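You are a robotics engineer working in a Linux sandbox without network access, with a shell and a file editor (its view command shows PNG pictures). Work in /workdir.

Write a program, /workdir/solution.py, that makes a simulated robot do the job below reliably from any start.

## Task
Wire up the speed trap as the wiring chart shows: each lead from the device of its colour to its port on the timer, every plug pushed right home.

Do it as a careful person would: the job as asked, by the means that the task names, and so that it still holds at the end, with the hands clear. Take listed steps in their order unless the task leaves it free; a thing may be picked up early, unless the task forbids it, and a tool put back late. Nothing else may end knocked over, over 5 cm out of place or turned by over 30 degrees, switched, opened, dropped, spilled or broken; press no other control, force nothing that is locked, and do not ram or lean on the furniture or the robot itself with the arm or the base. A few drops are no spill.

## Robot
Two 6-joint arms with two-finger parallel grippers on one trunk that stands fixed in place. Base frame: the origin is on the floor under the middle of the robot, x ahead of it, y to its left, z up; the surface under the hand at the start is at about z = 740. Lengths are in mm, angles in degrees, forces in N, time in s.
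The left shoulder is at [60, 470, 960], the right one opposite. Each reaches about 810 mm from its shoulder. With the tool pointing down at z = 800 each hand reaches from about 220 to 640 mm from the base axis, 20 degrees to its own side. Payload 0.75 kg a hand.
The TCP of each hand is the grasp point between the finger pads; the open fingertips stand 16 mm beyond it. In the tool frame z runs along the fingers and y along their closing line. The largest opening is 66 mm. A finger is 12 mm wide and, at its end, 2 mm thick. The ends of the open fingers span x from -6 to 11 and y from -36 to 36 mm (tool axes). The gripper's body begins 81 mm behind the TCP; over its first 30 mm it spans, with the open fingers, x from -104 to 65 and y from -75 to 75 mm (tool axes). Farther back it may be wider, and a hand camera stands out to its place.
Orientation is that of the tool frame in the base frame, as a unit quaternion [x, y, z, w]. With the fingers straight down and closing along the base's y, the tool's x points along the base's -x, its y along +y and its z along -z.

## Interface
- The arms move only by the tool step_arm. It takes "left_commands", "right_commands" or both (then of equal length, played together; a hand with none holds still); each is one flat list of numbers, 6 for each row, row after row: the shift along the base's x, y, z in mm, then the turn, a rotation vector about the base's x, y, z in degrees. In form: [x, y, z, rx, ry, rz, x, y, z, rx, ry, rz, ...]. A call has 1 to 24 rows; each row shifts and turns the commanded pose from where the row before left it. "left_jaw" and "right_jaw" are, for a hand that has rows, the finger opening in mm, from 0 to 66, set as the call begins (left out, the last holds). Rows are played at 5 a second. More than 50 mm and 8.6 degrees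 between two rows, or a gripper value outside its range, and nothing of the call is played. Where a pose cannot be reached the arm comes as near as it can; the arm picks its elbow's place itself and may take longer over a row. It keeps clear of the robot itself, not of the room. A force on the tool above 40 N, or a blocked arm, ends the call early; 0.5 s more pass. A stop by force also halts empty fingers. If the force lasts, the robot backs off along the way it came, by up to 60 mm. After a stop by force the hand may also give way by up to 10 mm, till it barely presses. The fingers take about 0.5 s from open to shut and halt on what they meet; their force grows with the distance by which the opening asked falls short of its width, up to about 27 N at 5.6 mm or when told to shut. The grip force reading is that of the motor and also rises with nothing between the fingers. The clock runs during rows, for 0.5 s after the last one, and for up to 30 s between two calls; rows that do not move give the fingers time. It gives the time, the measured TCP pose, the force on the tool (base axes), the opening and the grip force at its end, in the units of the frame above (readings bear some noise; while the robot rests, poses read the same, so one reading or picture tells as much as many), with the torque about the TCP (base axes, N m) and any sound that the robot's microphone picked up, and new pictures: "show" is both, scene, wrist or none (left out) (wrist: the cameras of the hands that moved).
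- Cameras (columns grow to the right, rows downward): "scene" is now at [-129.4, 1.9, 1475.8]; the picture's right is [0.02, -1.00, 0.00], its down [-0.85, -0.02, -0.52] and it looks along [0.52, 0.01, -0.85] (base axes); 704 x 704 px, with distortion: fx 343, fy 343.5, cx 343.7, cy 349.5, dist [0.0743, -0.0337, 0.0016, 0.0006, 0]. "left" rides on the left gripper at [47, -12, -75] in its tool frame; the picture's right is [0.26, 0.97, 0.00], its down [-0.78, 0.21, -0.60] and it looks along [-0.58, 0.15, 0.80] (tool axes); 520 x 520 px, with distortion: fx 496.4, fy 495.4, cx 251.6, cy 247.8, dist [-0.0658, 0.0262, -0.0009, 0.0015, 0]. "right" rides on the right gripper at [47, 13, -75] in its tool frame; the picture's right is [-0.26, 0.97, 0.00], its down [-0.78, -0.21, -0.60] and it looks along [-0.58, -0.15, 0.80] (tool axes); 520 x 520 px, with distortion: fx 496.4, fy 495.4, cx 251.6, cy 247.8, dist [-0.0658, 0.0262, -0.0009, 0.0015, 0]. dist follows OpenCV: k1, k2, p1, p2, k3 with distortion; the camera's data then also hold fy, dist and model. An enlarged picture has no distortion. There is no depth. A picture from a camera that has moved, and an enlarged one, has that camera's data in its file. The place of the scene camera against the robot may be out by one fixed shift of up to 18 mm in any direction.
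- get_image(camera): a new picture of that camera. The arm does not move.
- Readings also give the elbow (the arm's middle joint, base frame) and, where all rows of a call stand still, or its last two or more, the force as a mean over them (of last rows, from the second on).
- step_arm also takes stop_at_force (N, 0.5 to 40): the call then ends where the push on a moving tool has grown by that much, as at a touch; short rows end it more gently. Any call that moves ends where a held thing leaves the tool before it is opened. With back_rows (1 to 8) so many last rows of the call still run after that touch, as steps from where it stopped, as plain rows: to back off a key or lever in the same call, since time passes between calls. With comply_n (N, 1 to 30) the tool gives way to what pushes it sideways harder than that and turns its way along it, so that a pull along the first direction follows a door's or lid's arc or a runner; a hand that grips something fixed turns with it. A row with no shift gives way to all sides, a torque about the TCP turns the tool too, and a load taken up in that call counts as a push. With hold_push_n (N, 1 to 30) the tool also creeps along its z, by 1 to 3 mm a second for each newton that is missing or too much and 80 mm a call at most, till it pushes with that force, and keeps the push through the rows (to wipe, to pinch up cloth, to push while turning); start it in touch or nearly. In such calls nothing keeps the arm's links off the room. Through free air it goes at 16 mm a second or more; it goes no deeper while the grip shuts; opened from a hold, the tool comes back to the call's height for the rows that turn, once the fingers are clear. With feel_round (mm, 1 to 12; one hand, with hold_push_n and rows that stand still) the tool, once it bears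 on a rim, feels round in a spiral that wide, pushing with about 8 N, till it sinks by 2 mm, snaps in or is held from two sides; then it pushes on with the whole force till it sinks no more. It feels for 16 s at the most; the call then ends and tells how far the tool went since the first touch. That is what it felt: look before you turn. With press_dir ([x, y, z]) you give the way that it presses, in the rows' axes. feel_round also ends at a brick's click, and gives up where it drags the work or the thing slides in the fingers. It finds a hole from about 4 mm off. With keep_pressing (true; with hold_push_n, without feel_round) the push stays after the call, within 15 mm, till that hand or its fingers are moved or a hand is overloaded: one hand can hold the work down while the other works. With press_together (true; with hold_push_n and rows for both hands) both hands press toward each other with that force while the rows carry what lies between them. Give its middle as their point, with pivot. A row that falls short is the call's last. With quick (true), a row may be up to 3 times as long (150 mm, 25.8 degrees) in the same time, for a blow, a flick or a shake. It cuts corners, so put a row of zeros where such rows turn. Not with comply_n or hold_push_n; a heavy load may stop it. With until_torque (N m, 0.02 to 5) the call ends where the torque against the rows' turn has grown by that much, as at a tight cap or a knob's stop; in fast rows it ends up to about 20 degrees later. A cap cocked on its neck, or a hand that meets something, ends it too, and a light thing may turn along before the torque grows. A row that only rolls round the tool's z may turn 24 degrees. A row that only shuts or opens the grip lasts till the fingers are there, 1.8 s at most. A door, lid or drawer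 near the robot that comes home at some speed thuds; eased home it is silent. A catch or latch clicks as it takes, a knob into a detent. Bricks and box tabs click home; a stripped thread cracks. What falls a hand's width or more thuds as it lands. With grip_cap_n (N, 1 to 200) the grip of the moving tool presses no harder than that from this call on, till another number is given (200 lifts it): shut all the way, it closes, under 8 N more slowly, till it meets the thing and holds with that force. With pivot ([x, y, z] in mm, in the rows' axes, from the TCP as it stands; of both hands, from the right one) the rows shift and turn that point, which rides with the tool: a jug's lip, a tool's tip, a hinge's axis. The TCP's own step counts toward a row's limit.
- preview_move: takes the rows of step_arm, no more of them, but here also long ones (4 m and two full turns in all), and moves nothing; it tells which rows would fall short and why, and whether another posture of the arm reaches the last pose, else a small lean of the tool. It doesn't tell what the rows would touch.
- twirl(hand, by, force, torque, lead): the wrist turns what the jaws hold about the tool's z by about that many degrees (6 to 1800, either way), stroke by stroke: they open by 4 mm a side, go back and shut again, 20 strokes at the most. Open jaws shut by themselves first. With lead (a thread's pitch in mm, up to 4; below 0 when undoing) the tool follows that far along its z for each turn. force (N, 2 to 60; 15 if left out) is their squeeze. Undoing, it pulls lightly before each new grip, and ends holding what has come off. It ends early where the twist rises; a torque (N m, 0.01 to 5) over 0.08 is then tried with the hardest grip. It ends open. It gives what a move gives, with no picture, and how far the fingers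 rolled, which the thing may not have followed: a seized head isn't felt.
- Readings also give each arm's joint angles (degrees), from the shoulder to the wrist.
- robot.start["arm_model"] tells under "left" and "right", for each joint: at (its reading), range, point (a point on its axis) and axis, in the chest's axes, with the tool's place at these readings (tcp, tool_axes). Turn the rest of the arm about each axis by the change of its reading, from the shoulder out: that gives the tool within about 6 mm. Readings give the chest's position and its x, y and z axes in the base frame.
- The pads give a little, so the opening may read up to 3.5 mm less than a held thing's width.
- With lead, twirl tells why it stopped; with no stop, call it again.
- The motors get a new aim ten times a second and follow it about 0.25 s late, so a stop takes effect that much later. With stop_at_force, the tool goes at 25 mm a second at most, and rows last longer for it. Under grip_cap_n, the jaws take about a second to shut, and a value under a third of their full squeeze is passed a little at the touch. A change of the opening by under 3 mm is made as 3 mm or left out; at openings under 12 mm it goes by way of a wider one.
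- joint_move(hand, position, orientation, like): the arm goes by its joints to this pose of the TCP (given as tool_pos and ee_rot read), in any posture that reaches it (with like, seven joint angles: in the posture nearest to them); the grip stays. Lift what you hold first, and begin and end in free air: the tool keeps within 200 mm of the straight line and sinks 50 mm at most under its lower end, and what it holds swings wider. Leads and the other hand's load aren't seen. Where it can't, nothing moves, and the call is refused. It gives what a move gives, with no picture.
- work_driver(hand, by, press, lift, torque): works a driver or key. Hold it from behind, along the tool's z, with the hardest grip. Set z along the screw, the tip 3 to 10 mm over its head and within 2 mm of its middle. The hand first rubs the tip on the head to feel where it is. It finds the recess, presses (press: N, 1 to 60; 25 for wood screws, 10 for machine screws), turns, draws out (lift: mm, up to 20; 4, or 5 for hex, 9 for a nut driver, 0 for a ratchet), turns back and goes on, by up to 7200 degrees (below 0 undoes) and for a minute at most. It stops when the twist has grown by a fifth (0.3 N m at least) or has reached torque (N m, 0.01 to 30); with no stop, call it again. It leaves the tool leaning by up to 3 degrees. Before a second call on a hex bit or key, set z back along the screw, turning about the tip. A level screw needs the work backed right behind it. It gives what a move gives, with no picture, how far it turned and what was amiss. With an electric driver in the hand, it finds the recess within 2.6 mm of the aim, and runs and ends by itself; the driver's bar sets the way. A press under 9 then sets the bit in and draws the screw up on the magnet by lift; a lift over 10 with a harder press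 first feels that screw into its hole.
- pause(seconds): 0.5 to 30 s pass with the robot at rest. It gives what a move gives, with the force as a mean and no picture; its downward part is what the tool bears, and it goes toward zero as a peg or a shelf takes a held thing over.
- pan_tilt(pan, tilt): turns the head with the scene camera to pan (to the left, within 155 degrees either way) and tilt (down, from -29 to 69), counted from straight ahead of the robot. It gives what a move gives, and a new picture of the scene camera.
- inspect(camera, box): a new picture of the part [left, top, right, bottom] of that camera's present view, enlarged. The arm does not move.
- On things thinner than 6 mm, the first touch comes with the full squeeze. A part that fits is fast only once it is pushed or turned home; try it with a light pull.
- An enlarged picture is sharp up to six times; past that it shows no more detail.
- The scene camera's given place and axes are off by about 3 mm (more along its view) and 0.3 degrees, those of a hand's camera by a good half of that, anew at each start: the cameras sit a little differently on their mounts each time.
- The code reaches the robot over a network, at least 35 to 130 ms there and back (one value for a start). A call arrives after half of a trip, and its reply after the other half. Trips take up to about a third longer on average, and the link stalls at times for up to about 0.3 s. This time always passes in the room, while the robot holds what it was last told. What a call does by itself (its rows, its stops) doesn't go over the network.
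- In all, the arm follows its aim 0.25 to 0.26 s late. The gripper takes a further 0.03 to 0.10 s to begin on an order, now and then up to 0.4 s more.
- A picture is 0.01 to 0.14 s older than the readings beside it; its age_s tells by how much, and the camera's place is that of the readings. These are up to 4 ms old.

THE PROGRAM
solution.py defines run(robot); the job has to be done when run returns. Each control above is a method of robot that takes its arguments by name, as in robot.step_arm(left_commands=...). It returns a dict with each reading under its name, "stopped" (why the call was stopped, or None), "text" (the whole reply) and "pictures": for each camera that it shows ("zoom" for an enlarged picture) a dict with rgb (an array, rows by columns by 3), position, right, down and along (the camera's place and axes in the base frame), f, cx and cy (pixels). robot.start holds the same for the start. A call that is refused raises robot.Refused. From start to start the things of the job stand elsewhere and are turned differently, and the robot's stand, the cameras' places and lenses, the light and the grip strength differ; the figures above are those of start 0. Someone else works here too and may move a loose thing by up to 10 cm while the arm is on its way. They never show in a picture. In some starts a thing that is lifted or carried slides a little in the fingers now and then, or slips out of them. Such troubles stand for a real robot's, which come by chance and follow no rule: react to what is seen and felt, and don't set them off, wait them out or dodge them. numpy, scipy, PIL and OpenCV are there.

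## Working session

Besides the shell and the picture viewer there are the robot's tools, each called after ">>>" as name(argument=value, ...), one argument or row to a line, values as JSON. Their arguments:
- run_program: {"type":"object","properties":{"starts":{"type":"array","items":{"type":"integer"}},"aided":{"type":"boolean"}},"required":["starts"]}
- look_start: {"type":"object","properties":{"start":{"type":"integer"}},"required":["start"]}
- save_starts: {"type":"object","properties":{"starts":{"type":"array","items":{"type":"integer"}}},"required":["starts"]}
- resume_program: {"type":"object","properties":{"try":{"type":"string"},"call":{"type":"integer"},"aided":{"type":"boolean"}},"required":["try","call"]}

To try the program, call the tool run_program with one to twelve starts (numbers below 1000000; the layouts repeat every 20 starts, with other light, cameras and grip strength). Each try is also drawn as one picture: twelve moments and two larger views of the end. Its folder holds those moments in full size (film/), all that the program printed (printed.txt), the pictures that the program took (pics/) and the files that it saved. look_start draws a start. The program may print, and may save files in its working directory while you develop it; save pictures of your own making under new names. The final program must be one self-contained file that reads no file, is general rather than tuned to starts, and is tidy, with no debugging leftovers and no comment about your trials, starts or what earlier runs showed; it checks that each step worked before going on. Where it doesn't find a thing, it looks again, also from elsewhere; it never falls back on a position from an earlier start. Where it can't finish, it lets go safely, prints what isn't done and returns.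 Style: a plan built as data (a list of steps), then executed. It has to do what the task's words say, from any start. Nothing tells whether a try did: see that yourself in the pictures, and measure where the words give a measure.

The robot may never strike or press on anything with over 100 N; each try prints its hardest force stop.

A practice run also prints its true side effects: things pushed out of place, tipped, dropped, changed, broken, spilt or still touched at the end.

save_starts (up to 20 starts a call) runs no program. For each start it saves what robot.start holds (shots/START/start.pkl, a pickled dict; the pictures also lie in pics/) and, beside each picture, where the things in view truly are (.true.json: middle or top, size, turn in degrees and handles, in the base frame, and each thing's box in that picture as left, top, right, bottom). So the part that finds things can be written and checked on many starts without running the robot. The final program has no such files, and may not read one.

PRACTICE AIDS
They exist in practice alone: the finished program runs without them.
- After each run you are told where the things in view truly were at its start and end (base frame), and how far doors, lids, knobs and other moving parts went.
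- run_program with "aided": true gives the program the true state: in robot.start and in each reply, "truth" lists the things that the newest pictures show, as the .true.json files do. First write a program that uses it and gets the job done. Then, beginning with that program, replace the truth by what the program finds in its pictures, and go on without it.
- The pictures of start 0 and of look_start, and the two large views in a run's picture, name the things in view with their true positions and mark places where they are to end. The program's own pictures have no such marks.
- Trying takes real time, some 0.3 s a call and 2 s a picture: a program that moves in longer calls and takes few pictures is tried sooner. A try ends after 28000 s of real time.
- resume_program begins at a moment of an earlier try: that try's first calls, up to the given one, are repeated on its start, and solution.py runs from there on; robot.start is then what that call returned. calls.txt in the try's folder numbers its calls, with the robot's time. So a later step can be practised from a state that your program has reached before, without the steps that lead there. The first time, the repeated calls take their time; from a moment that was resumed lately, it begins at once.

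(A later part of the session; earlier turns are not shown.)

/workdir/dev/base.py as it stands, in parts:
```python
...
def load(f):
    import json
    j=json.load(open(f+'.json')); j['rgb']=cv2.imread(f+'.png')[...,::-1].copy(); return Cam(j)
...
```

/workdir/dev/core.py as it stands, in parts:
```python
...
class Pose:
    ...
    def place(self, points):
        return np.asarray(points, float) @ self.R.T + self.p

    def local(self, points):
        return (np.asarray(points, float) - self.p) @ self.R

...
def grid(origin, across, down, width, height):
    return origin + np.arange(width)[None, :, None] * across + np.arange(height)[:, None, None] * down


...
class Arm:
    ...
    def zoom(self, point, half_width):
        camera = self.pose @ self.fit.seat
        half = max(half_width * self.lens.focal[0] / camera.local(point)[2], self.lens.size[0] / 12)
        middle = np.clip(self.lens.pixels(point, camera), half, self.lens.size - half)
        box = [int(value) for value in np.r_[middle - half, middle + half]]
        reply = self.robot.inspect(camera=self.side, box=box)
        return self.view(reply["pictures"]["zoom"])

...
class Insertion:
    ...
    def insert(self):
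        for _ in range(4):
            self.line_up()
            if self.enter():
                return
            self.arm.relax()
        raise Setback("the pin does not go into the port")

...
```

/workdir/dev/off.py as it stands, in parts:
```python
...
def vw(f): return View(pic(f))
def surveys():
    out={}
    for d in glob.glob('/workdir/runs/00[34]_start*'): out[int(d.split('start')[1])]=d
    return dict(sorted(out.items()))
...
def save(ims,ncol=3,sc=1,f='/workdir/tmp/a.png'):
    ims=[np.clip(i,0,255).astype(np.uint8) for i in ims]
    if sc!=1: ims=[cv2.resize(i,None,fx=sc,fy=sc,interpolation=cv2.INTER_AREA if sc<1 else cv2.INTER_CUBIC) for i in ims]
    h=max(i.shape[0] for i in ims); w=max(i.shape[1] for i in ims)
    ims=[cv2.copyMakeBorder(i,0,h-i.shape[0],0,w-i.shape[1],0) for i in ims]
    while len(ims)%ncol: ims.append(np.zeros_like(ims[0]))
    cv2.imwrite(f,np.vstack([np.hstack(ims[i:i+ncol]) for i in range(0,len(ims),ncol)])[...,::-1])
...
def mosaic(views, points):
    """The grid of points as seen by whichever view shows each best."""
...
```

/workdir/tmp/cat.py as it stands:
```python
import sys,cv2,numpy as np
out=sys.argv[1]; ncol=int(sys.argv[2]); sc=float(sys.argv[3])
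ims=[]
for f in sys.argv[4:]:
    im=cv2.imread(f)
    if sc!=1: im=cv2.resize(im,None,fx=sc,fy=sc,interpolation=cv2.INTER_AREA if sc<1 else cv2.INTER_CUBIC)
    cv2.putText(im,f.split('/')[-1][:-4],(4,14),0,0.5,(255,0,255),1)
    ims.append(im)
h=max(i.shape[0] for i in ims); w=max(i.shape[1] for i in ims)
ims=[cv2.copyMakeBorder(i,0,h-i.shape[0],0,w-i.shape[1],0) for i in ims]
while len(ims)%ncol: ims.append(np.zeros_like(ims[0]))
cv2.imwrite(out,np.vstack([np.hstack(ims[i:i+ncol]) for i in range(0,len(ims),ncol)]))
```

```bash
cd /workdir; cat src/i_job.py src/j_run.py; cat dev/trace.py; cat tmp/lg.sh tmp/sv.sh
```

```text
# ---------------------------------------------------------------- the job

@dataclass
class Stance:
    """How a hand holds a plug: the fingers' lean, and the roll about the pin at the port."""
    arm: Arm
    tilt: float
    roll: float = 0.0
    cost: float = 0.0


@dataclass
class Move:
    """One plug is taken, and either plugged in or laid down where it can be taken better."""
    port: Port
    plug: Plug
    stance: Stance
    direct: bool
    cost: float


TILTS = {18: 0.0, 12: 0.8, 25: 1.0, 32: 2.5, 6: 3.0}
ROLLS = {0: 0.0, 10: 2.0, 20: 4.0}


class Job:
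    def __init__(self, robot):
        self.robot = robot
        self.arms = [Arm(robot, "left"), Arm(robot, "right")]
        self.wide = self.panel = self.table = None
        self.stances, self.loose, self.gaps = {}, {}, {}
        self.home = set()

    def other(self, arm):
        return self.arms[arm is self.arms[0]]

    def park(self):
        for arm in self.arms:
            arm.park()

    # -- looking

    def scene_zoom(self, point, half=62):
        middle = np.clip(self.wide.pixels(point), half, self.wide.size - half)
        box = [int(value) for value in np.r_[middle - half, middle + half]]
        return View(self.robot.inspect(camera="scene", box=box)["pictures"]["zoom"])

    def find_ports(self):
        self.park()
        self.wide = View(self.robot.get_image(camera="scene")["pictures"]["scene"])
        left, right = rough_row(self.wide)
        views = [self.scene_zoom(left + share * (right - left)) for share in (0.17, 0.5, 0.83)]
        self.panel = find_panel(views, left, right)

    def calibrate(self, arm):
        panel = self.panel
        end = panel.span[arm.sign > 0] - arm.sign * 60
        for back, height, yaw in ((190, 130, 0), (150, 100, 20), (220, 160, -15)):
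            place = Pose(panel.frame.place([-back, end, height]), tool_axes(panel.yaw - arm.sign * yaw, 22))
            arm.go(place, jaw=WIDE, rest=2)
            if arm.fit.learn(arm.look(), arm.angles, panel) >= 4:
                return arm.park()
        raise Setback(f"the {arm.side} hand's camera does not find the devices")

    def survey(self):
        """Maps the table, finds the loose plugs, and sees that those in the ports are still home."""
        self.park()
        panel = self.panel
        low, high = panel.span[0] - 110, panel.span[1] + 45
        views = [self.scene_zoom(panel.frame.place([-125, low + share * (high - low), 0])) for share in (0.18, 0.5, 0.82)]
        self.table = TableMap(views, panel, (-290, low), (0, high))
        for name in list(self.home):
            port = panel.ports[name]
            view = min(views, key=lambda view: np.abs(view.pixels(port.frame.p) / view.size - 0.5).max())
            gap = plug_gap([view], port)
            if gap is None and locate_port(view, port.frame, port.kind, 1.5)[1] > 0.35:
                self.home.discard(name)
            elif gap is not None and gap > 2.5:
                self.home.discard(name)
                self.gaps[name] = gap
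        for colour in KIND:
            count = sum(port.colour == colour and name not in self.home and name not in self.gaps
                        for name, port in panel.ports.items())
            self.loose[colour] = self.table.plugs(colour)[:count] if count else []

    # -- choosing

    def port_stances(self, port):
        """The ways in which a hand reaches a port, the easiest first."""
        if port.name not in self.stances:
            found = []
            for arm in self.arms:
                for tilt, roll in ((tilt, roll) for tilt in TILTS for roll in ROLLS if not roll or port.kind != "flat"):
                    trial = Insertion(self.panel, port, arm, None, usual_hold(tilt), -arm.sign * roll)
                    ease = arm.ease(trial.tool_at(-45).shifted(30 * UP), trial.tool_at(trial.pin + 3))
                    if ease > 0 and hand_is_clear(self.panel, trial.tool_at(trial.pin)):
                        cost = TILTS[tilt] + ROLLS[roll] + 0.15 * max(20 - ease, 0)
                        found.append(Stance(arm, tilt, trial.roll, cost))
            self.stances[port.name] = sorted(found, key=lambda stance: stance.cost)
        return self.stances[port.name]

    def can_take(self, stance, pose, margin=0.0):
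        tool = pose @ usual_hold(stance.tilt).inverse()
        return hand_is_clear(self.panel, tool) and stance.arm.ease(backed_off(tool, 55, 12), tool) > margin

    def watch_place(self, watcher, port):
        mount = watcher.fit.mount
        sight = unit([0, 0, 22] - mount.p)
        for yaw, tilt in ((68, 37), (60, 35), (76, 37), (52, 32)):
            axes = tool_axes(self.panel.yaw - watcher.sign * yaw, tilt)
            for distance in range(310, 520, 30):
                tool = Pose(port.frame.p - axes @ (mount.p + distance * sight), axes)
                if watcher.ease(tool) > 0:
                    return tool
        raise Setback(f"the {watcher.side} hand finds no place from which to watch {port.name}")

    def partner(self, port):
        return next(other for other in self.panel.ports.values() if other.colour == port.colour and other is not port)

    def harm(self, port, plug):
        """How much a cord that runs out from this port would cover the other loose plugs."""
        side = np.sign(port.frame.local(self.partner(port).frame.p)[1])
        spots = [port.frame.local(middle_of(other.pose))
                 for plugs in self.loose.values() for other in plugs if other is not plug]
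        return sum(math.exp(-((y - side * 0.002 * max(-x - 40, 0) ** 2) / 20) ** 2) for x, y, _ in spots)

    def moves(self, port):
        for plug in self.loose[port.colour]:
            across = [other.pose.p - plug.pose.p for other in self.loose[port.colour] if other is not plug]
            twisted = any(way @ (self.partner(port).frame.p - port.frame.p) < 0 for way in across)
            cost = 10 * self.harm(port, plug) + 3 * twisted
            grip = best_grip(self.table, plug, FIRM_GRIPS)
            stance = next((stance for stance in self.port_stances(port) if self.can_take(stance, plug.pose)), None)
            if stance and grip.cost < BLOCKED:
                yield Move(port, plug, stance, True, cost + 0.5 * grip.cost + 0.3 * stance.cost)
                continue
            grip = best_grip(self.table, plug, LOOSE_GRIPS)
            arms = sorted(self.arms, key=lambda arm: -arm.sign * plug.pose.p[1])
            stances = (Stance(arm, tilt) for tilt in (18, 26, 10, 34) for arm in arms)
            stance = next((stance for stance in stances if self.can_take(stance, plug.pose)), None)
            if stance:
                yield Move(port, plug, stance, False, cost + 0.5 * grip.cost + 2)

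    def free_spot(self, port, stance, start):
        """A bare place where this hand can lay a plug down, and from which one can take it to its port."""
        table, panel = self.table, self.panel
        blocked = np.maximum(table.clutter, ~table.shown)
        spots = [panel.frame @ level_pose([x, y, AXIS_HEIGHT], yaw) for x in range(-190, -45, 15)
                 for y in range(int(panel.span[0]), int(panel.span[1]), 12) for yaw in (-24, 0, 24)]

        def cost(spot):
            clutter = table.under(blocked, spot, (-34, 14), (-19, 19)).sum()
            clutter += 0.2 * table.under(blocked, spot, (-60, 22), (-30, 30)).sum()
            way = np.linalg.norm(spot.p - start.p) + 0.3 * np.linalg.norm(spot.p - port.frame.p)
            return clutter + 0.3 * way + 0.5 * abs(wrapped(heading(spot.R[:, 0]) - panel.yaw))

        takers = self.port_stances(port)
        for spot in sorted(spots, key=cost):
            if self.can_take(stance, spot) and any(self.can_take(taker, spot, 10) for taker in takers):
                return spot
        raise Setback("there is no free place for the plug")

    # -- doing

    def pick(self, stance, plug, backs):
        """Takes a plug from the table. Returns how it sits in the tool's frame."""
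        arm, panel, kind = stance.arm, self.panel, KIND[plug.colour]
        arm.go(backed_off(plug.pose @ usual_hold(stance.tilt).inverse(), 55, 12), jaw=WIDE, rest=2)
        view = arm.look()
        arm.fit.learn(view, arm.angles, panel)
        middle = middle_of(plug.pose)
        spot = panel.frame.local(middle)[:2]
        table = TableMap([view], panel, spot - 70, spot + 70, finger_hulls(arm.pose, WIDE))
        near = [seen for seen in table.plugs(plug.colour) if np.linalg.norm(middle_of(seen.pose) - middle) < 15]
        if not near:
            raise Setback(f"the {plug.colour} plug is no longer where it was seen")
        grip = best_grip(table, near[0], backs)
        lying = level_pose(np.r_[near[0].pose.p[:2], panel.table + AXIS_HEIGHT], heading(near[0].pose.R[:, 0]))
        hold = usual_hold(stance.tilt, grip.back)
        tool = (lying @ hold.inverse()).shifted(lying.R[:, 1] * (grip.gaps[0] - grip.gaps[1]) / 2)
        arm.go(tool.shifted(34 * UP), tool.shifted(24 * UP), speed=15, jaw=THICKNESS[kind] + sum(grip.gaps))
        arm.go(tool.shifted(15 * UP), speed=5, trust=0.6)
        arm.go(tool.shifted(-1.0 * UP), speed=4, trust=0.0, stop_at_force=25)
        arm.relax()
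        arm.play([STILL] * 4, jaw=0)
        seen = arm.pose.local(lying.place([-grip.back, 0, 0])) - hold.place([-grip.back, 0, 0])
        if grip.back < SHOULDER_GRIP - 5:
            check_hold(arm, kind)
        arm.go(arm.pose.shifted((CARRY_HEIGHT - AXIS_HEIGHT) * UP), speed=15, trust=0.0)
        return hold.shifted(seen * [1, 0, 1])

    def lay_down(self, stance, hold, spot):
        arm, tool = stance.arm, spot @ usual_hold(stance.tilt).inverse()
        arm.go(tool.shifted((CARRY_HEIGHT - AXIS_HEIGHT) * UP), tool.shifted(15 * UP), speed=20)
        arm.go(tool.shifted(1.5 * UP), speed=5, trust=0.0, stop_at_force=25)
        arm.relax(jaw=arm.width + 11)
        arm.go(backed_off(arm.pose, 60), speed=15, trust=0.0)

    def relay(self, move):
        spot = self.free_spot(move.port, move.stance, move.plug.pose)
        hold = self.pick(move.stance, move.plug, LOOSE_GRIPS)
        self.lay_down(move.stance, hold, spot)

    def plug_in(self, move):
        port, stance, arm = move.port, move.stance, move.stance.arm
        watcher = self.other(arm)
        place = self.watch_place(watcher, port)
        hold = self.pick(stance, move.plug, FIRM_GRIPS)
        insertion = Insertion(self.panel, port, arm, watcher, hold, stance.roll)
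        try:
            arm.go(insertion.tool_at(-45).shifted(30 * UP), insertion.tool_at(-26), speed=20)
            check_hold(arm, port.kind)
            insertion.watch(place)
            insertion.insert()
        except Setback:
            watcher.park()
            if arm.width > 3:
                arm.go(arm.pose.shifted(-25 * self.panel.inward), speed=5)
                arm.go(arm.pose.shifted(30 * UP), speed=15)
                self.lay_down(stance, hold, self.free_spot(port, stance, insertion.plug))
            raise
        insertion.drive_home()
        insertion.let_go()
        self.settle(insertion, stance)

    def settle(self, insertion, stance):
        """Sees whether a plug is home, and pushes it again while it stands out."""
        name = insertion.port.name
        self.gaps.pop(name, None)
        for tries_left in (2, 1, 0):
            gap = insertion.gap()
            if gap is None:
                raise Setback(f"no plug is seen in {name}")
            if gap < HOME_GAP:
                return self.home.add(name)
            if tries_left:
                insertion.push_again(stance.tilt, gap)
        self.gaps[name] = gap
        raise Setback(f"the plug in {name} does not go home")

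    def reseat(self, port):
        stance = self.port_stances(port)[0]
        watcher = self.other(stance.arm)
        insertion = Insertion(self.panel, port, stance.arm, watcher, usual_hold(stance.tilt), stance.roll)
        insertion.watch(self.watch_place(watcher, port))
        self.settle(insertion, stance)

    def withdraw(self):
        """Opens the fingers a little, lifts the hands clear and parks them."""
        for arm in self.arms:
            if arm.pose.p[2] < TABLE_Z + 90:
                arm.relax(jaw=max(arm.width + 10, 22) if arm.width < 20 else None)
                arm.go(backed_off(arm.pose, 55), speed=15, trust=0.0)
        self.park()


# ---------------------------------------------------------------- the plan

def run(robot):
    job = Job(robot)
    job.find_ports()
    for arm in job.arms:
        job.calibrate(arm)
    tries = {name: 0 for name in job.panel.ports}
    for _ in range(30):
        job.survey()
        todo = [port for name, port in job.panel.ports.items() if name not in job.home and tries[name] < 5]
        if not todo:
            break
        try:
            out = [port for port in todo if port.name in job.gaps]
            if out:
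                tries[out[0].name] += 1
                job.reseat(out[0])
                continue
            moves = [move for port in todo for move in job.moves(port)]
            if not moves:
                break
            move = min(moves, key=lambda move: move.cost + 3 * tries[move.port.name] * 0)
            tries[move.port.name] += 1
            (job.plug_in if move.direct else job.relay)(move)
        except Setback as trouble:
            print("SETBACK", trouble)
            job.withdraw()
    print("not done:", [name for name in job.panel.ports if name not in job.home])


# ======== development trace
import pickle, time as _time, functools
np.set_printoptions(precision=2, suppress=True, linewidth=220)
_N = [0]; _T = [0.0]; _LAST = {}
def _log(*a): print('%6.1f' % _T[0], *a)
def _save(tag, ims, ncol=2):
    _N[0] += 1
    ims = [np.clip(i, 0, 255).astype(np.uint8) for i in ims]
    h = max(i.shape[0] for i in ims); w = max(i.shape[1] for i in ims)
    ims = [cv2.copyMakeBorder(i, 0, h - i.shape[0], 0, w - i.shape[1], 0) for i in ims]
    cv2.imwrite(f'd{_N[0]:03d}_{tag}.jpg', np.hstack(ims)[..., ::-1]); return f'd{_N[0]:03d}'
def _overlay(v, pose, colour, covers=(), wall=None):
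    im = np.clip(v.rgb, 0, 255).astype(np.uint8).copy()
    e = Edges(v, colour, pose, 1.0, covers, wall)
    for c in covers: cv2.polylines(im, [Hull(v, c).pixels.astype(np.int32)], True, (0, 255, 255), 1)
    for p in v.pixels(e.points): cv2.circle(im, tuple(np.rint(p * 16).astype(int)), 10, (255, 0, 255), -1, cv2.LINE_AA, 4)
    return im
def _mosaic(views, points):
    image = np.zeros(points.shape, np.float32); best = np.zeros(points.shape[:2])
    for view in views:
        pixels = view.pixels(points); inset = np.minimum(pixels, view.size - 1 - pixels).min(-1); b = inset > best
        image[b] = sampled(view.rgb, pixels)[b]; best[b] = inset[b]
    return image
def _wrap(owner, name, after=None, before=None):
    old = getattr(owner, name) if not isinstance(owner, dict) else owner[name]
    def new(*a, **k):
        if before: before(*a, **k)
        try: r = old(*a, **k)
        except Setback as e:
            if after and name in ('measure',): after(None, *a, **k)
            raise
        if after: after(r, *a, **k)
        return r
    if isinstance(owner, dict): owner[name] = new
    else: setattr(owner, name, new)
_G = globals()
def _take(r, self, reply):
    _T[0] = reply.get('t', _T[0])
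    if reply.get('stopped'): _log('  !! stopped', self.side, reply['stopped'], '|', reply['text'][:160].replace('\n', ' '), self.force)
_wrap(Arm, 'take', _take)
def _fit(r, views, colour, guess, doubt, covers=(), wall=None): _LAST['fit'] = (r, views, covers, wall); _LAST['n'] = _LAST.get('n', 0) + 1
_wrap(_G, 'fit_plug', _fit); _wrap(_G, 'find_plug', _fit)
_wrap(_G, 'locate_port', lambda r, *a, **k: _LAST.setdefault('q', []).append(round(r[1], 2)))
_wrap(Calibration, 'learn', lambda r, self, view, *a: _log('  learn', r, self.mean[:9]))
def _pre_measure(self, *a, **k): _LAST.update(n=0, q=[], plug=self.plug)
def _measure(r, self, *a, **k):
    plug, views, covers, wall = _LAST['fit']; n = _LAST['n']
    ims = [_overlay(v, plug.pose, plug.colour, covers, wall) for v in views]
    for im, v in zip(ims, views): cv2.circle(im, tuple(np.rint(v.pixels(self.port.frame.p)).astype(int)), 2, (0, 255, 0), -1)
    f = _save('m', ims)
    _log('  measure', f, 'n', n, 'q', _LAST['q'], 'sup', plug.support.ravel(), 'moved', _LAST['plug'].change_to(plug.pose), 'tip', self.tip, turn_of(self.plug.R), 'anch', *self.anchors.values())
_wrap(Insertion, 'measure', _measure, _pre_measure)
_wrap(Insertion, 'approach', lambda r, self, *d: _log('  approach', d, self.tip, turn_of(self.plug.R), self.arm.force))
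_wrap(Insertion, 'push', lambda r, self, f: _log('  push', f, self.tip, turn_of(self.plug.R), self.arm.force, self.arm.width))
_wrap(Insertion, 'push_again', None, lambda self, *a: _log('  PUSH AGAIN', a))
def _gap(r, self):
    plug, views, covers, wall = _LAST['fit']
    _log('  gap', _save('gap', [_overlay(views[0], plug.pose, plug.colour, covers, wall)]), r, plug.support)
_wrap(Insertion, 'gap', _gap)
_wrap(_G, 'plug_gap', lambda r, views, port, *a: _LAST.setdefault('gaps', {}).update({port.name: (None if r is None else round(r, 1), round(_LAST['fit'][0].body_clearness, 2))}))
def _survey(r, self):
    t = self.table; pn = self.panel
    pts = grid(pn.frame.place([40, t.corner[1] + 20, 6]), -pn.left / 1.3, -pn.inward / 1.3, int(1.3 * (t.points.shape[1] + 20)), 430)
    im = _mosaic(t.views, pts).clip(0, 255).astype(np.uint8).copy()
    for c, plugs in self.loose.items():
        for p in plugs:
            a, b = ((np.array([40, t.corner[1] + 20]) - pn.frame.local(p.pose.place([[8, 0, 0], [-28, 0, 0]]))[:, :2])[:, ::-1] * 1.3).astype(int)
            cv2.line(im, tuple(map(int, a)), tuple(map(int, b)), (255, 0, 255), 1); cv2.circle(im, tuple(map(int, a)), 2, (0, 0, 0), -1)
    f = _save('survey', [im])
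    _log('SURVEY', f, 'home', len(self.home), _LAST.get('gaps'), {c[0]: [round(p.clearness, 2) for p in ps] for c, ps in self.loose.items() if ps})
    if 'panel' not in _LAST: _LAST['panel'] = 1; pickle.dump([(p.name, p.colour, p.frame.p, p.frame.R, p.label) for p in pn.ports.values()], open('panel.pkl', 'wb'))
_wrap(Job, 'survey', _survey, lambda self: _LAST.update(gaps={}))
def _move(self, m): _log('MOVE', 'plug' if m.direct else 'relay', m.port.colour, m.port.name, m.stance.arm.side, 'tilt', m.stance.tilt, 'roll', m.stance.roll, 'cost %.1f' % m.cost, self.panel.frame.local(m.plug.pose.p)[:2], 'yaw %.0f' % heading(m.plug.pose.R[:, 0]))
_wrap(Job, 'plug_in', None, _move); _wrap(Job, 'relay', None, _move)
def _grip(r, table, plug, backs):
    if len(table.views) == 1:
        cl = np.dstack([table.layers['white'] * 255, table.layers['dark'] * 255, table.clutter * 255.]).astype(np.float32)
        f = _save('hover', [_overlay(table.views[0], plug.pose, plug.colour, table.covers), cv2.resize(cl, None, fx=2, fy=2)])
        _log('  hover', f, r, 'clear %.2f' % plug.clearness, 'z %.1f' % (plug.pose.p[2] - table.panel.table), 'moved', (plug.pose.p - _LAST['target'].pose.p)[:2])
_wrap(_G, 'best_grip', _grip)
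def _prepick(self, stance, plug, backs): _LAST['target'] = plug; _LAST['pick'] = self.panel
def _postpick(r, self, *a): _LAST['pick'] = None
_wrap(Job, 'pick', _postpick, _prepick)
def _go(r, self, *poses, **k):
    if k.get('stop_at_force'): _log('  down', poses[-1].change_to(self.pose), self.force)
_wrap(Arm, 'go', _go)
def _hold(arm, kind):
    if _LAST.get('pick'): _log('  width', arm.width)
_wrap(_G, 'check_hold', None, _hold)
_wrap(Job, 'free_spot', lambda r, self, *a: _log('  spot', self.panel.frame.local(r.p)[:2], heading(r.R[:, 0])))
_run = run
def run(robot):
    try: _run(robot)
    finally: print('\n' * 40 + 'end t=%.0f' % _T[0])
#!/bin/bash
grep -E "MOVE|SETBACK|!!|AGAIN|not done|hover| gap |width|Error|Trace" $1/printed.txt | cut -c1-${2:-150}
#!/bin/bash
# sv.sh rundir [ncol scale first last]
python3 /workdir/tmp/cat.py /workdir/tmp/a.png ${2:-3} ${3:-0.65} $(ls $1/d*survey.jpg | sed -n "${4:-1},${5:-15}p")
```

```bash
cd /workdir; awk '$1>=225 && $1<=345' runs/024_start4/printed.txt | cut -c1-260; grep -n "blocked" runs/024_start4/calls.txt | head
```

```text
 226.1   push 3 [3.07 0.1  0.06] [ 0.18  0.05 -0.23] [-4.4  0.  -0.1] 10.7
 227.6   push 6 [ 4.57  0.47 -0.01] [ 0.28 -0.28 -0.32] [-7.7  1.  -1.6] 10.7
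 229.0   push 8 [7.54 0.39 0.11] [ 0.37 -0.34 -0.54] [-10.4   3.3  -2.1] 10.7
 229.0   measure d022 n 1 q [] sup [0.65 0.74 0.   0.47 0.47 0.46] moved [-0.3  -0.33  0.89 -0.02  0.02 -0.32] tip [ 7.24 -0.02  1.  ] [ 0.34 -0.32 -0.86] anch [-0.09 -0.22 -0.18] [0.24 0.23 0.61]
 230.7   push 11 [ 8.63 -0.03  0.69] [ 0.21 -0.34 -0.62] [-13.5   1.5  -2.5] 10.7
 232.2   push 14 [10.05  0.01  0.74] [ 0.34 -0.17 -0.02] [-19.1   4.7  -1. ] 10.7
 233.8   push 17 [14.13  0.04  0.9 ] [ 0.29 -0.32 -0.26] [-20.2   3.2  -2.2] 10.7
 235.3   push 19 [14.32 -0.06  0.71] [ 0.42 -0.15 -0.19] [-26.6   5.7   0.8] 10.7
 235.3   measure d023 n 1 q [] sup [0.4  0.45 0.   0.83 0.81 0.  ] moved [ 1.81 -0.21  0.65 -0.02 -0.19 -0.19] tip [16.13 -0.32  1.4 ] [ 0.39 -0.34 -0.38] anch [-0.09 -0.22 -0.18] [0.24 0.23 0.61]
 239.1   gap d024 -2.3934458383941024 [[0.8  0.85 0.  ]]
 244.8 SURVEY d025 home 3 {'timer START': (np.float64(-0.4), 0.8), 'DISPLAY': (np.float64(-0.5), 0.56), 'timer DC IN': (np.float64(-0.6), 0.83)} {'w': [0.81], 'g': [0.69], 'y': [0.8, 0.79], 'b': [0.68], 'r': [0.74, 0.52]}
 244.8 MOVE plug red timer FINISH left tilt 18 roll 0 cost 1.9 [-106.42   42.59] yaw 11
 252.0   learn 5 [  1.3    0.29  -0.24  -3.84   0.78   0.52   6.5  -15.83  -1.95]
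 252.0   hover d026 Grip(back=18, gaps=(6.5, 6.5), cost=0.0) clear 0.44 z 5.2 moved [ 0.14 -0.36]
 256.9   down [ 2.03 -1.03  2.37 -0.34 -0.44 -0.12] [ 0.7 -1.4  2.1]
 259.5   width 10.7
 267.2   learn 4 [ -1.03  -0.11  -0.21   2.9   -0.58   1.75  -0.97 -15.11  -3.8 ]
 270.2   approach (-21, -18) [-18.59  -2.8    2.93] [-0.38 -0.22 -0.21] [-4.4  4.7  1.7]
 270.2   measure d027 n 1 q [0.41, 0.52] sup [0.38 0.32 0.   0.82 0.88 0.45] moved [ 1.61 -0.39 -1.86  0.05  3.31 -0.84] tip [-17.    -3.39   0.28] [-0.34  3.09 -1.04] anch [-0.01 -0.36 -0.08] [ 0.69 -0.18  0.34]
 274.3   approach (-14, -11) [-10.27  -2.13   4.94] [-0.03 -0.18  0.03] [-2.1  2.6 -1.1]
 274.3   measure d028 n 1 q [0.49, 0.54] sup [0.42 0.34 0.   0.83 0.86 0.5 ] moved [ 0.09  0.19 -0.17 -0.01  0.43  0.42] tip [-10.18  -1.84   4.67] [-0.04  0.25  0.45] anch [ 0.12 -0.45  0.11] [0.87 0.01 0.86]
 283.4   approach (-7, -4, -1.5) [-1.95 -0.92  0.63] [-0.28 -0.13  0.05] [-0.5  1.1  0.8]
 293.4   approach (-7, -4, -1.5) [-1.15  0.32  3.05] [-0.18 -0.01 -0.01] [-5.3  6.2  0.5]
 301.9   approach (-7, -4, -1.5) [-1.24 -2.15  2.5 ] [-0.33 -0.24 -0.17] [-3.7  5.3  1.7]
 303.6   approach (3,) [ 2.28 -0.    0.09] [-0.25  0.02 -0.01] [-3.1  5.1 -1. ]
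 305.4   push 3 [ 2.6   0.17 -0.07] [-0.15 -0.01 -0.1 ] [-1.8 -1.1 -0.9] 10.7
 307.1   push 6 [ 3.56 -0.01  0.03] [ 0.25 -0.23 -0.39] [-10.    4.3  -1.6] 10.7
 308.7   push 8 [7.6  0.09 0.29] [ 0.25 -0.61 -0.51] [-4.9 -2.8 -2.8] 10.7
 308.7   measure d029 n 1 q [] sup [0.39 0.26 0.   0.82 0.83 0.46] moved [ 0.1  -0.13 -0.06  0.08 -0.01 -0.27] tip [ 7.71 -0.11  0.23] [ 0.33 -0.62 -0.78] anch [ 0.12 -0.45  0.11] [0.87 0.01 0.86]
 310.8   push 11 [8.74 0.14 0.14] [ 0.67 -0.58 -0.86] [-13.1   2.6  -2.5] 10.7
 312.6   push 14 [9.96 0.42 0.09] [ 0.8  -0.44 -0.36] [-15.6   2.8  -1.8] 10.7
 314.3   push 17 [10.97  0.29  0.14] [ 0.62 -0.51  0.04] [-20.7   3.9  -3. ] 10.7
 315.9   push 19 [12.44  0.33 -0.05] [ 0.7  -0.56 -0.29] [-23.4   4.9  -2.4] 10.7
 316.9   !! stopped left stopped in row 3 (left hand): the arm was blocked; the commanded pose is now the measured one | t: 316.9 left_tool_pos: [482.4, 16.4, 787.9] left_ee_rot: [-0.025, 0.985, -0.016, 0.172] left_ft_force: [-0.2, -1.0, 4.4] left_torque: [0.0
 316.9   push 21 [12.22 -0.43 -0.03] [ 0.47 -0.6   0.01] [-0.2 -1.   4.4] 10.7
 324.6   !! stopped left stopped in row 10 (left hand): the arm was blocked; the commanded pose is now the measured one | t: 324.6 left_tool_pos: [482.1, 16.5, 789.2] left_ee_rot: [-0.019, 0.985, -0.016, 0.168] left_ft_force: [2.4, -1.7, 3.5] left_torque: [0.0
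 324.6   push 24 [11.81 -0.56  0.87] [ 0.63 -0.08 -0.63] [ 2.4 -1.7  3.5] 10.7
 332.4   !! stopped left stopped in row 10 (left hand): the arm was blocked; the commanded pose is now the measured one | t: 332.4 left_tool_pos: [482.1, 16.8, 789.2] left_ee_rot: [-0.018, 0.985, -0.019, 0.17] left_ft_force: [1.5, -3.2, 2.5] left_torque: [0.11
 332.4   push 27 [11.82 -0.52  0.97] [ 0.31 -0.3  -0.79] [ 1.5 -3.2  2.5] 10.7
 336.1   gap d030 1.8659337178557946 [[0.8  0.84 0.  ]]
 336.1   PUSH AGAIN (18, np.float64(1.8659337178557946))
```

```bash
cd /workdir; ls runs/024_start4 | tr '\n' ' '; python3 tmp/cat.py tmp/a.png 3 0.6 $(ls runs/024_start4/d02[5-9]*.jpg runs/024_start4/d03[0-3]*.jpg)
```

```text
calls.txt d001_survey.jpg d002_hover.jpg d003_m.jpg d004_m.jpg d005_m.jpg d006_m.jpg d007_gap.jpg d008_survey.jpg d009_hover.jpg d010_m.jpg d011_m.jpg d012_m.jpg d013_m.jpg d014_m.jpg d015_m.jpg d016_m.jpg d017_gap.jpg d018_survey.jpg d019_hover.jpg d020_m.jpg d021_m.jpg d022_m.jpg d023_m.jpg d024_gap.jpg d025_survey.jpg d026_hover.jpg d027_m.jpg d028_m.jpg d029_m.jpg d030_gap.jpg d031_gap.jpg d032_gap.jpg d033_survey.jpg d034_gap.jpg d035_gap.jpg d036_gap.jpg d037_survey.jpg d038_gap.jpg d039_gap.jpg d040_gap.jpg d041_survey.jpg d042_gap.jpg d043_gap.jpg d044_gap.jpg d045_survey.jpg d046_gap.jpg d047_gap.jpg d048_gap.jpg d049_survey.jpg d050_hover.jpg d051_m.jpg d052_m.jpg d053_m.jpg d054_m.jpg d055_gap.jpg d056_survey.jpg d057_hover.jpg d058_m.jpg d059_m.jpg d060_m.jpg d061_m.jpg d062_m.jpg d063_m.jpg d064_m.jpg d065_gap.jpg d066_survey.jpg d067_hover.jpg d068_m.jpg d069_m.jpg d070_m.jpg d071_m.jpg d072_gap.jpg d073_survey.jpg d074_hover.jpg d075_m.jpg d076_m.jpg d077_m.jpg d078_m.jpg d079_m.jpg d080_m.jpg d081_m.jpg d082_m.jpg d083_m.jpg d084_m.jpg d085_gap.jpg d086_survey.jpg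 d087_hover.jpg d088_m.jpg d089_m.jpg d090_m.jpg d091_m.jpg d092_gap.jpg d093_survey.jpg d094_survey.jpg d095_survey.jpg d096_survey.jpg d097_survey.jpg d098_survey.jpg film film.png panel.pkl pics printed.txt solution.py 
```

View /workdir/tmp/a.png

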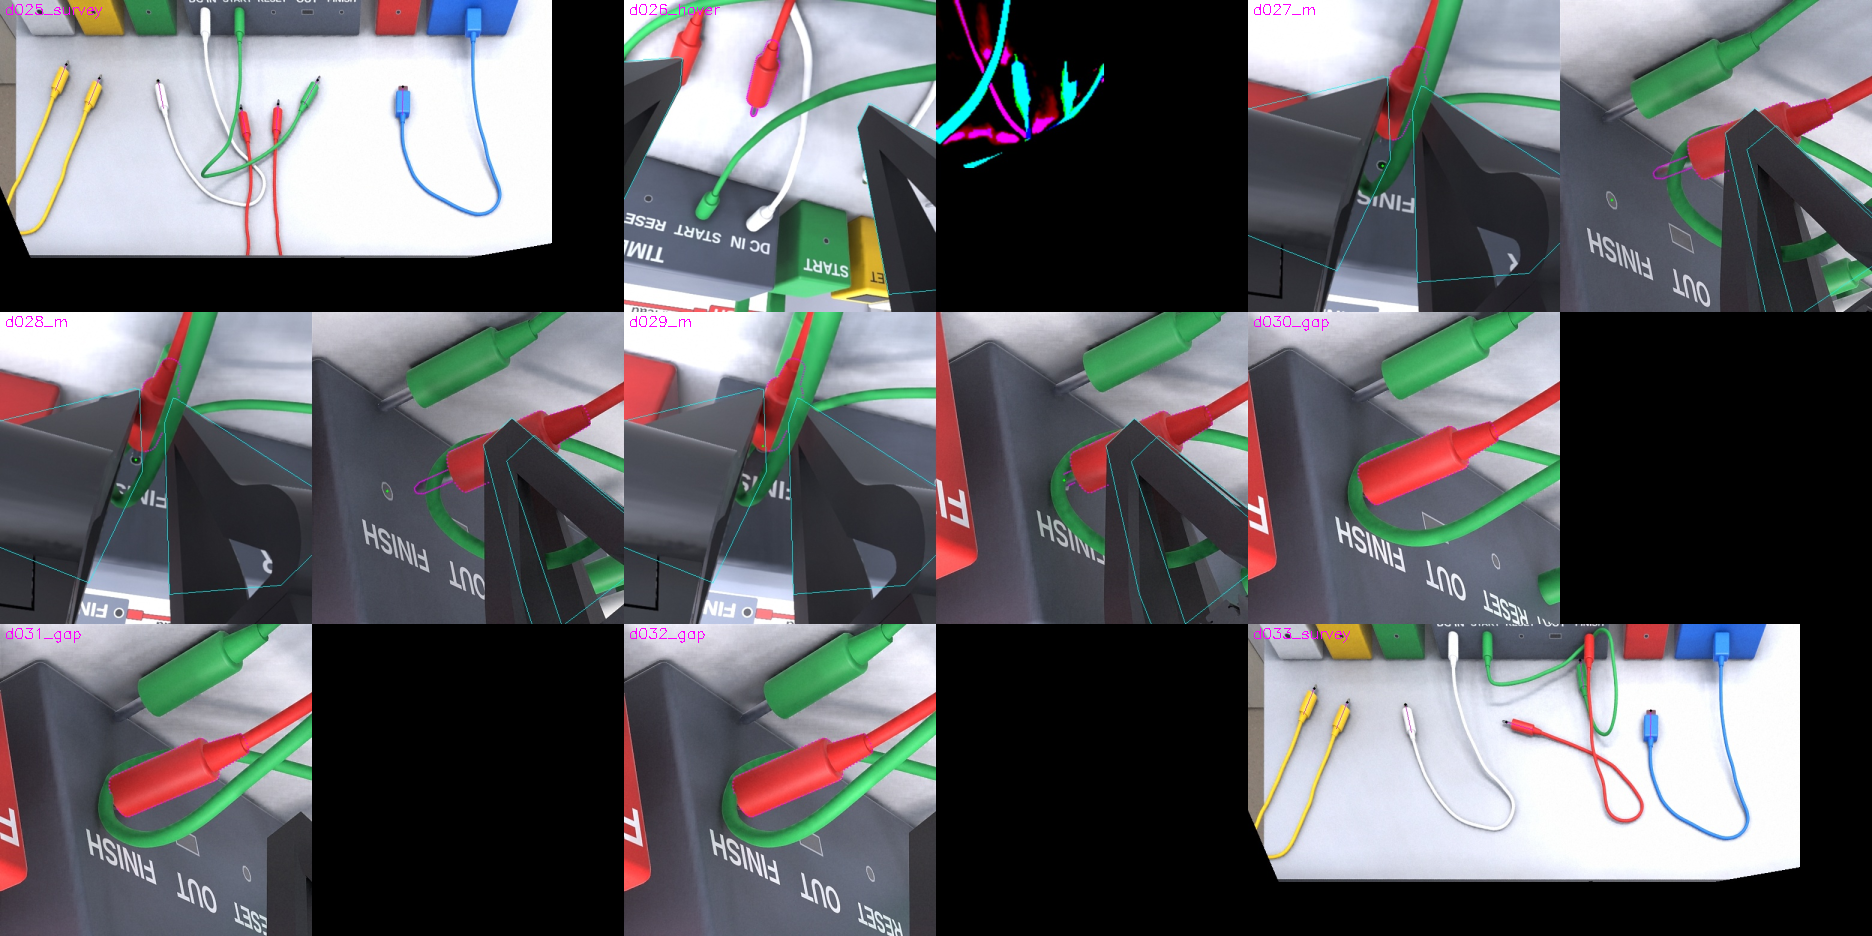

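```bash
cd /workdir; awk '$1>=336 && $1<=400' runs/024_start4/printed.txt | cut -c1-200; grep -n "" runs/024_start4/calls.txt | sed -n 190,225p | cut -c1-300
```

```text
 336.1   gap d030 1.8659337178557946 [[0.8  0.84 0.  ]]
 336.1   PUSH AGAIN (18, np.float64(1.8659337178557946))
 345.2   push 6 [11.36 -0.3  -1.34] [ 0.5  -0.01 -0.29] [-12.6   6.4  -1.6] 6.0
 348.0   push 12 [11.86 -0.18 -0.66] [ 0.77 -0.32 -0.16] [-15.4   1.9   0.5] 6.0
 350.4   push 17 [12.62 -0.01 -0.52] [ 1.08 -0.62 -0.44] [-21.6   2.    0.1] 6.0
 352.2   !! stopped left stopped in row 7 (left hand): the arm was blocked; the commanded pose is now the measured one | t: 352.2 left_tool_pos: [465.4, 15.0, 781.9] left_ee_rot: [-0.014, 0.99, -0.014
 352.2   push 22 [11.84 -1.6  -2.04] [ 0.85 -0.94 -0.52] [ 0.3 -1.7  3.4] 6.0
 359.8   !! stopped left stopped in row 9 (left hand): the arm was blocked; the commanded pose is now the measured one | t: 359.8 left_tool_pos: [465.6, 16.4, 781.4] left_ee_rot: [-0.006, 0.989, -0.01
 359.8   push 27 [12.07 -1.14 -2.18] [ 1.01 -1.33 -1.48] [ 1.6 -4.4  2.8] 6.0
 363.5   gap d031 1.5912957005367474 [[0.8  0.82 0.  ]]
 363.5   PUSH AGAIN (18, np.float64(1.5912957005367474))
 372.0   push 6 [11.36  0.56 -1.91] [ 0.2  -0.17  0.03] [-9.5  2.8  1.2] 6.0
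 374.7   push 12 [11.26  0.55 -1.67] [ 0.85 -0.35 -0.9 ] [-16.3   4.9  -1. ] 6.0
 377.1   push 17 [12.23  1.33 -0.47] [ 1.08 -0.6  -0.59] [-23.3   7.7  -1.5] 6.0
 379.1   !! stopped left stopped in row 8 (left hand): the arm was blocked; the commanded pose is now the measured one | t: 379.1 left_tool_pos: [464.8, 16.4, 782.6] left_ee_rot: [-0.015, 0.99, -0.014
 379.1   push 22 [11.24 -0.09 -1.47] [ 0.87 -0.81 -0.39] [ 2.3 -4.4  2. ] 6.0
 386.7   !! stopped left stopped in row 9 (left hand): the arm was blocked; the commanded pose is now the measured one | t: 386.7 left_tool_pos: [465.1, 17.0, 782.1] left_ee_rot: [-0.01, 0.989, -0.015
 386.7   push 27 [11.55 -0.2  -1.56] [ 0.8  -1.25 -1.07] [ 2.2 -3.1  1.9] 6.0
 390.1   gap d032 1.5007168120909 [[0.78 0.83 0.  ]]
 398.7 SURVEY d033 home 3 {'timer START': (np.float64(0.0), 0.79), 'DISPLAY': (np.float64(-0.4), 0.55), 'timer DC IN': (np.float64(-0.6), 0.83)} {'w': [0.8], 'g': [0.51], 'y': [0.8, 0.79], 'b': [0.69]
190:190 270.2 s step_arm
191:191 270.2 s get_image
192:192 270.3 s inspect
193:193 272.0 s step_arm
194:194 274.3 s step_arm
195:195 274.4 s get_image
196:196 274.4 s inspect
197:197 279.9 s step_arm
198:198 282.0 s step_arm
199:199 283.4 s step_arm
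200:200 287.3 s step_arm
201:201 289.5 s step_arm
202:202 293.4 s step_arm
203:203 297.0 s step_arm
204:204 300.3 s step_arm
205:205 301.9 s step_arm
206:206 303.6 s step_arm
207:207 305.4 s step_arm
208:208 307.1 s step_arm
209:209 308.7 s step_arm
210:210 308.7 s get_image
211:211 308.8 s inspect
212:212 310.8 s step_arm
213:213 312.6 s step_arm
214:214 314.3 s step_arm
215:215 315.9 s step_arm
216:216 316.9 s step_arm
217:217 322.3 s step_arm
218:218 324.6 s step_arm
219:219 330.0 s step_arm
220:220 332.4 s step_arm
221:221 333.4 s step_arm
222:222 334.3 s step_arm
223:223 336.1 s step_arm
224:224 336.1 s inspect
225:225 337.7 s step_arm
```

```bash
cd /workdir; cat dev/off.py; cat tmp/t17.py; ls runs/003_start0 runs/003_start0/pics; ls -d runs/003_* runs/004_*
```

```text
import sys,json,glob,pickle,time; sys.path.insert(0,'/workdir/dev')
import numpy as np, cv2
from core import *
np.set_printoptions(precision=2,suppress=True,linewidth=200)
def pic(f):
    f=f[:-4] if f.endswith('.png') else f
    j=json.load(open(f+'.json')); j['rgb']=cv2.imread(f+'.png')[...,::-1].copy(); return j
def vw(f): return View(pic(f))
def surveys():
    out={}
    for d in glob.glob('/workdir/runs/00[34]_start*'): out[int(d.split('start')[1])]=d
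    return dict(sorted(out.items()))
def panel_of(s):
    d=surveys()[s]
    l,r=rough_row(vw(d+'/pics/001_scene'))
    return find_panel([vw(f) for f in sorted(glob.glob(d+'/pics/*zoom.png'))[1:]],l,r)
def save(ims,ncol=3,sc=1,f='/workdir/tmp/a.png'):
    ims=[np.clip(i,0,255).astype(np.uint8) for i in ims]
    if sc!=1: ims=[cv2.resize(i,None,fx=sc,fy=sc,interpolation=cv2.INTER_AREA if sc<1 else cv2.INTER_CUBIC) for i in ims]
    h=max(i.shape[0] for i in ims); w=max(i.shape[1] for i in ims)
    ims=[cv2.copyMakeBorder(i,0,h-i.shape[0],0,w-i.shape[1],0) for i in ims]
    while len(ims)%ncol: ims.append(np.zeros_like(ims[0]))
    cv2.imwrite(f,np.vstack([np.hstack(ims[i:i+ncol]) for i in range(0,len(ims),ncol)])[...,::-1])
def overlay(v,pose,colour,covers=(),sc=1,wall=None):
    im=np.clip(v.rgb,0,255).astype(np.uint8).copy()
    if sc!=1: im=cv2.resize(im,None,fx=sc,fy=sc,interpolation=cv2.INTER_CUBIC)
    e=Edges(v,colour,pose,1.0,covers,wall)
    for c in covers: cv2.polylines(im,[((Hull(v,c).pixels+.5)*sc-.5).astype(np.int32)],True,(0,255,255),1)
    for p in v.pixels(e.points): cv2.circle(im,tuple(np.rint(((p+.5)*sc-.5)*16).astype(int)),10,(255,0,255),-1,cv2.LINE_AA,4)
    return im
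def mosaic(views, points):
    """The grid of points as seen by whichever view shows each best."""
    image = np.zeros(points.shape, np.float32)
    best = np.zeros(points.shape[:2])
    for view in views:
        pixels = view.pixels(points)
        inset = np.minimum(pixels, view.size - 1 - pixels).min(-1)
        better = inset > best
        image[better] = sampled(view.rgb, pixels)[better]
        best[better] = inset[better]
    return image, best > 1


import sys; sys.path.insert(0,'dev')
from off import *
P=pickle.load(open('tmp/panels.pkl','rb'))
class Rb: pass
for s in map(int,sys.argv[1:]):
    d=surveys()[s]; pn=P[s]; rb=Rb(); rb.start=pickle.load(open(f'shots/{s}/start.pkl','rb'))
    job=Job(rb); job.panel=pn
    vs=[vw(f) for f in sorted(glob.glob(d+'/pics/*zoom.png'))[1:]]
    job.table=TableMap(vs,pn,(-230,-330),(0,335)); job.loose={c:job.table.plugs(c)[:2] for c in KIND}
    print(s,pn.frame.p); t0=time.time()
    for port in sorted(pn.ports.values(),key=lambda p:-p.frame.p[1]):
        st=job.port_stances(port)
        o='%-13s'%port.name
        for a in job.arms:
            mine=[x for x in st if x.arm is a]
            if mine:
                w=job.other(a); wp=job.watch_place(w,port)
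                o+=' %s t%d r%3d c%.1f w%3.0f/%3.0f |'%(a.side[0],mine[0].tilt,mine[0].roll,mine[0].cost,np.linalg.norm(wp.p-port.frame.p),heading(wp.R[:,2]))
            else: o+=' '*28+'|'
        for m in job.moves(port): o+=' %s%s t%d r%d %.1f;'%('' if m.direct else 'RELAY ',m.stance.arm.side[0],m.stance.tilt,m.stance.roll,m.cost)
        print(o)
    print(time.time()-t0)
    ms=[m for p in pn.ports.values() for m in job.moves(p) if not m.direct]
    if ms: t0=time.time(); sp=job.free_spot(ms[0].port,ms[0].stance,ms[0].plug.pose); print('spot',ms[0].port.name,sp.p,time.time()-t0)
runs/003_start0:
calls.txt
film
film.png
pics
printed.txt
solution.py
truth.json

runs/003_start0/pics:
000_left.json
000_left.png
000_right.json
000_right.png
000_scene.json
000_scene.png
001_scene.json
001_scene.png
002_zoom.json
002_zoom.png
003_zoom.json
003_zoom.png
004_zoom.json
004_zoom.png
005_zoom.json
005_zoom.png
runs/003_start0
runs/003_start1
runs/003_start2
runs/003_start3
runs/003_start4
runs/003_start5
runs/003_start6
runs/003_start7
runs/003_start8
runs/003_start9
runs/004_start10
runs/004_start12
runs/004_start13
runs/004_start14
runs/004_start16
runs/004_start17
runs/004_start18
runs/004_start19
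```

```bash
cd /workdir; cat > tmp/t18.py <<'E'
import sys; sys.path.insert(0,'dev')
from off import *
P=pickle.load(open('tmp/panels.pkl','rb'))
ims=[]
for s in map(int,sys.argv[1:]):
    d=surveys()[s]; pn=P[s]
    vs=[vw(f) for f in sorted(glob.glob(d+'/pics/*zoom.png'))]
    k=0.95
    pts=grid(pn.frame.place([30,350,3]),-pn.left/k,-pn.inward/k,int(660*k),int(340*k))
    im,sh=mosaic(vs[:1],pts); im2,sh2=mosaic(vs[1:],pts); im[sh2]=im2[sh2]
    im=im.clip(0,255).astype(np.uint8).copy()
    cols=dict(white=(255,255,255),yellow=(255,220,0),green=(0,255,0),red=(255,0,0),blue=(0,80,255))
    for p in pn.ports.values():
        y=pn.frame.local(p.frame.p)[1]; c=(int((350-y)*k),int(30*k))
        cv2.circle(im,c,6,(0,0,0),-1); cv2.circle(im,c,4,cols[p.colour],-1)
    cv2.putText(im,'%d x%.0f y%.0f'%(s,pn.frame.p[0],pn.frame.p[1]),(400,310),0,0.7,(255,0,255),2)
    ims.append(im)
save(ims,3)
E
python3 tmp/t18.py 0 1 2 3 4 5 6 7 8; cp tmp/a.png tmp/b.png; python3 tmp/t18.py 9 10 12 13 14 16 17 18 19
```

```text
(no output)
```

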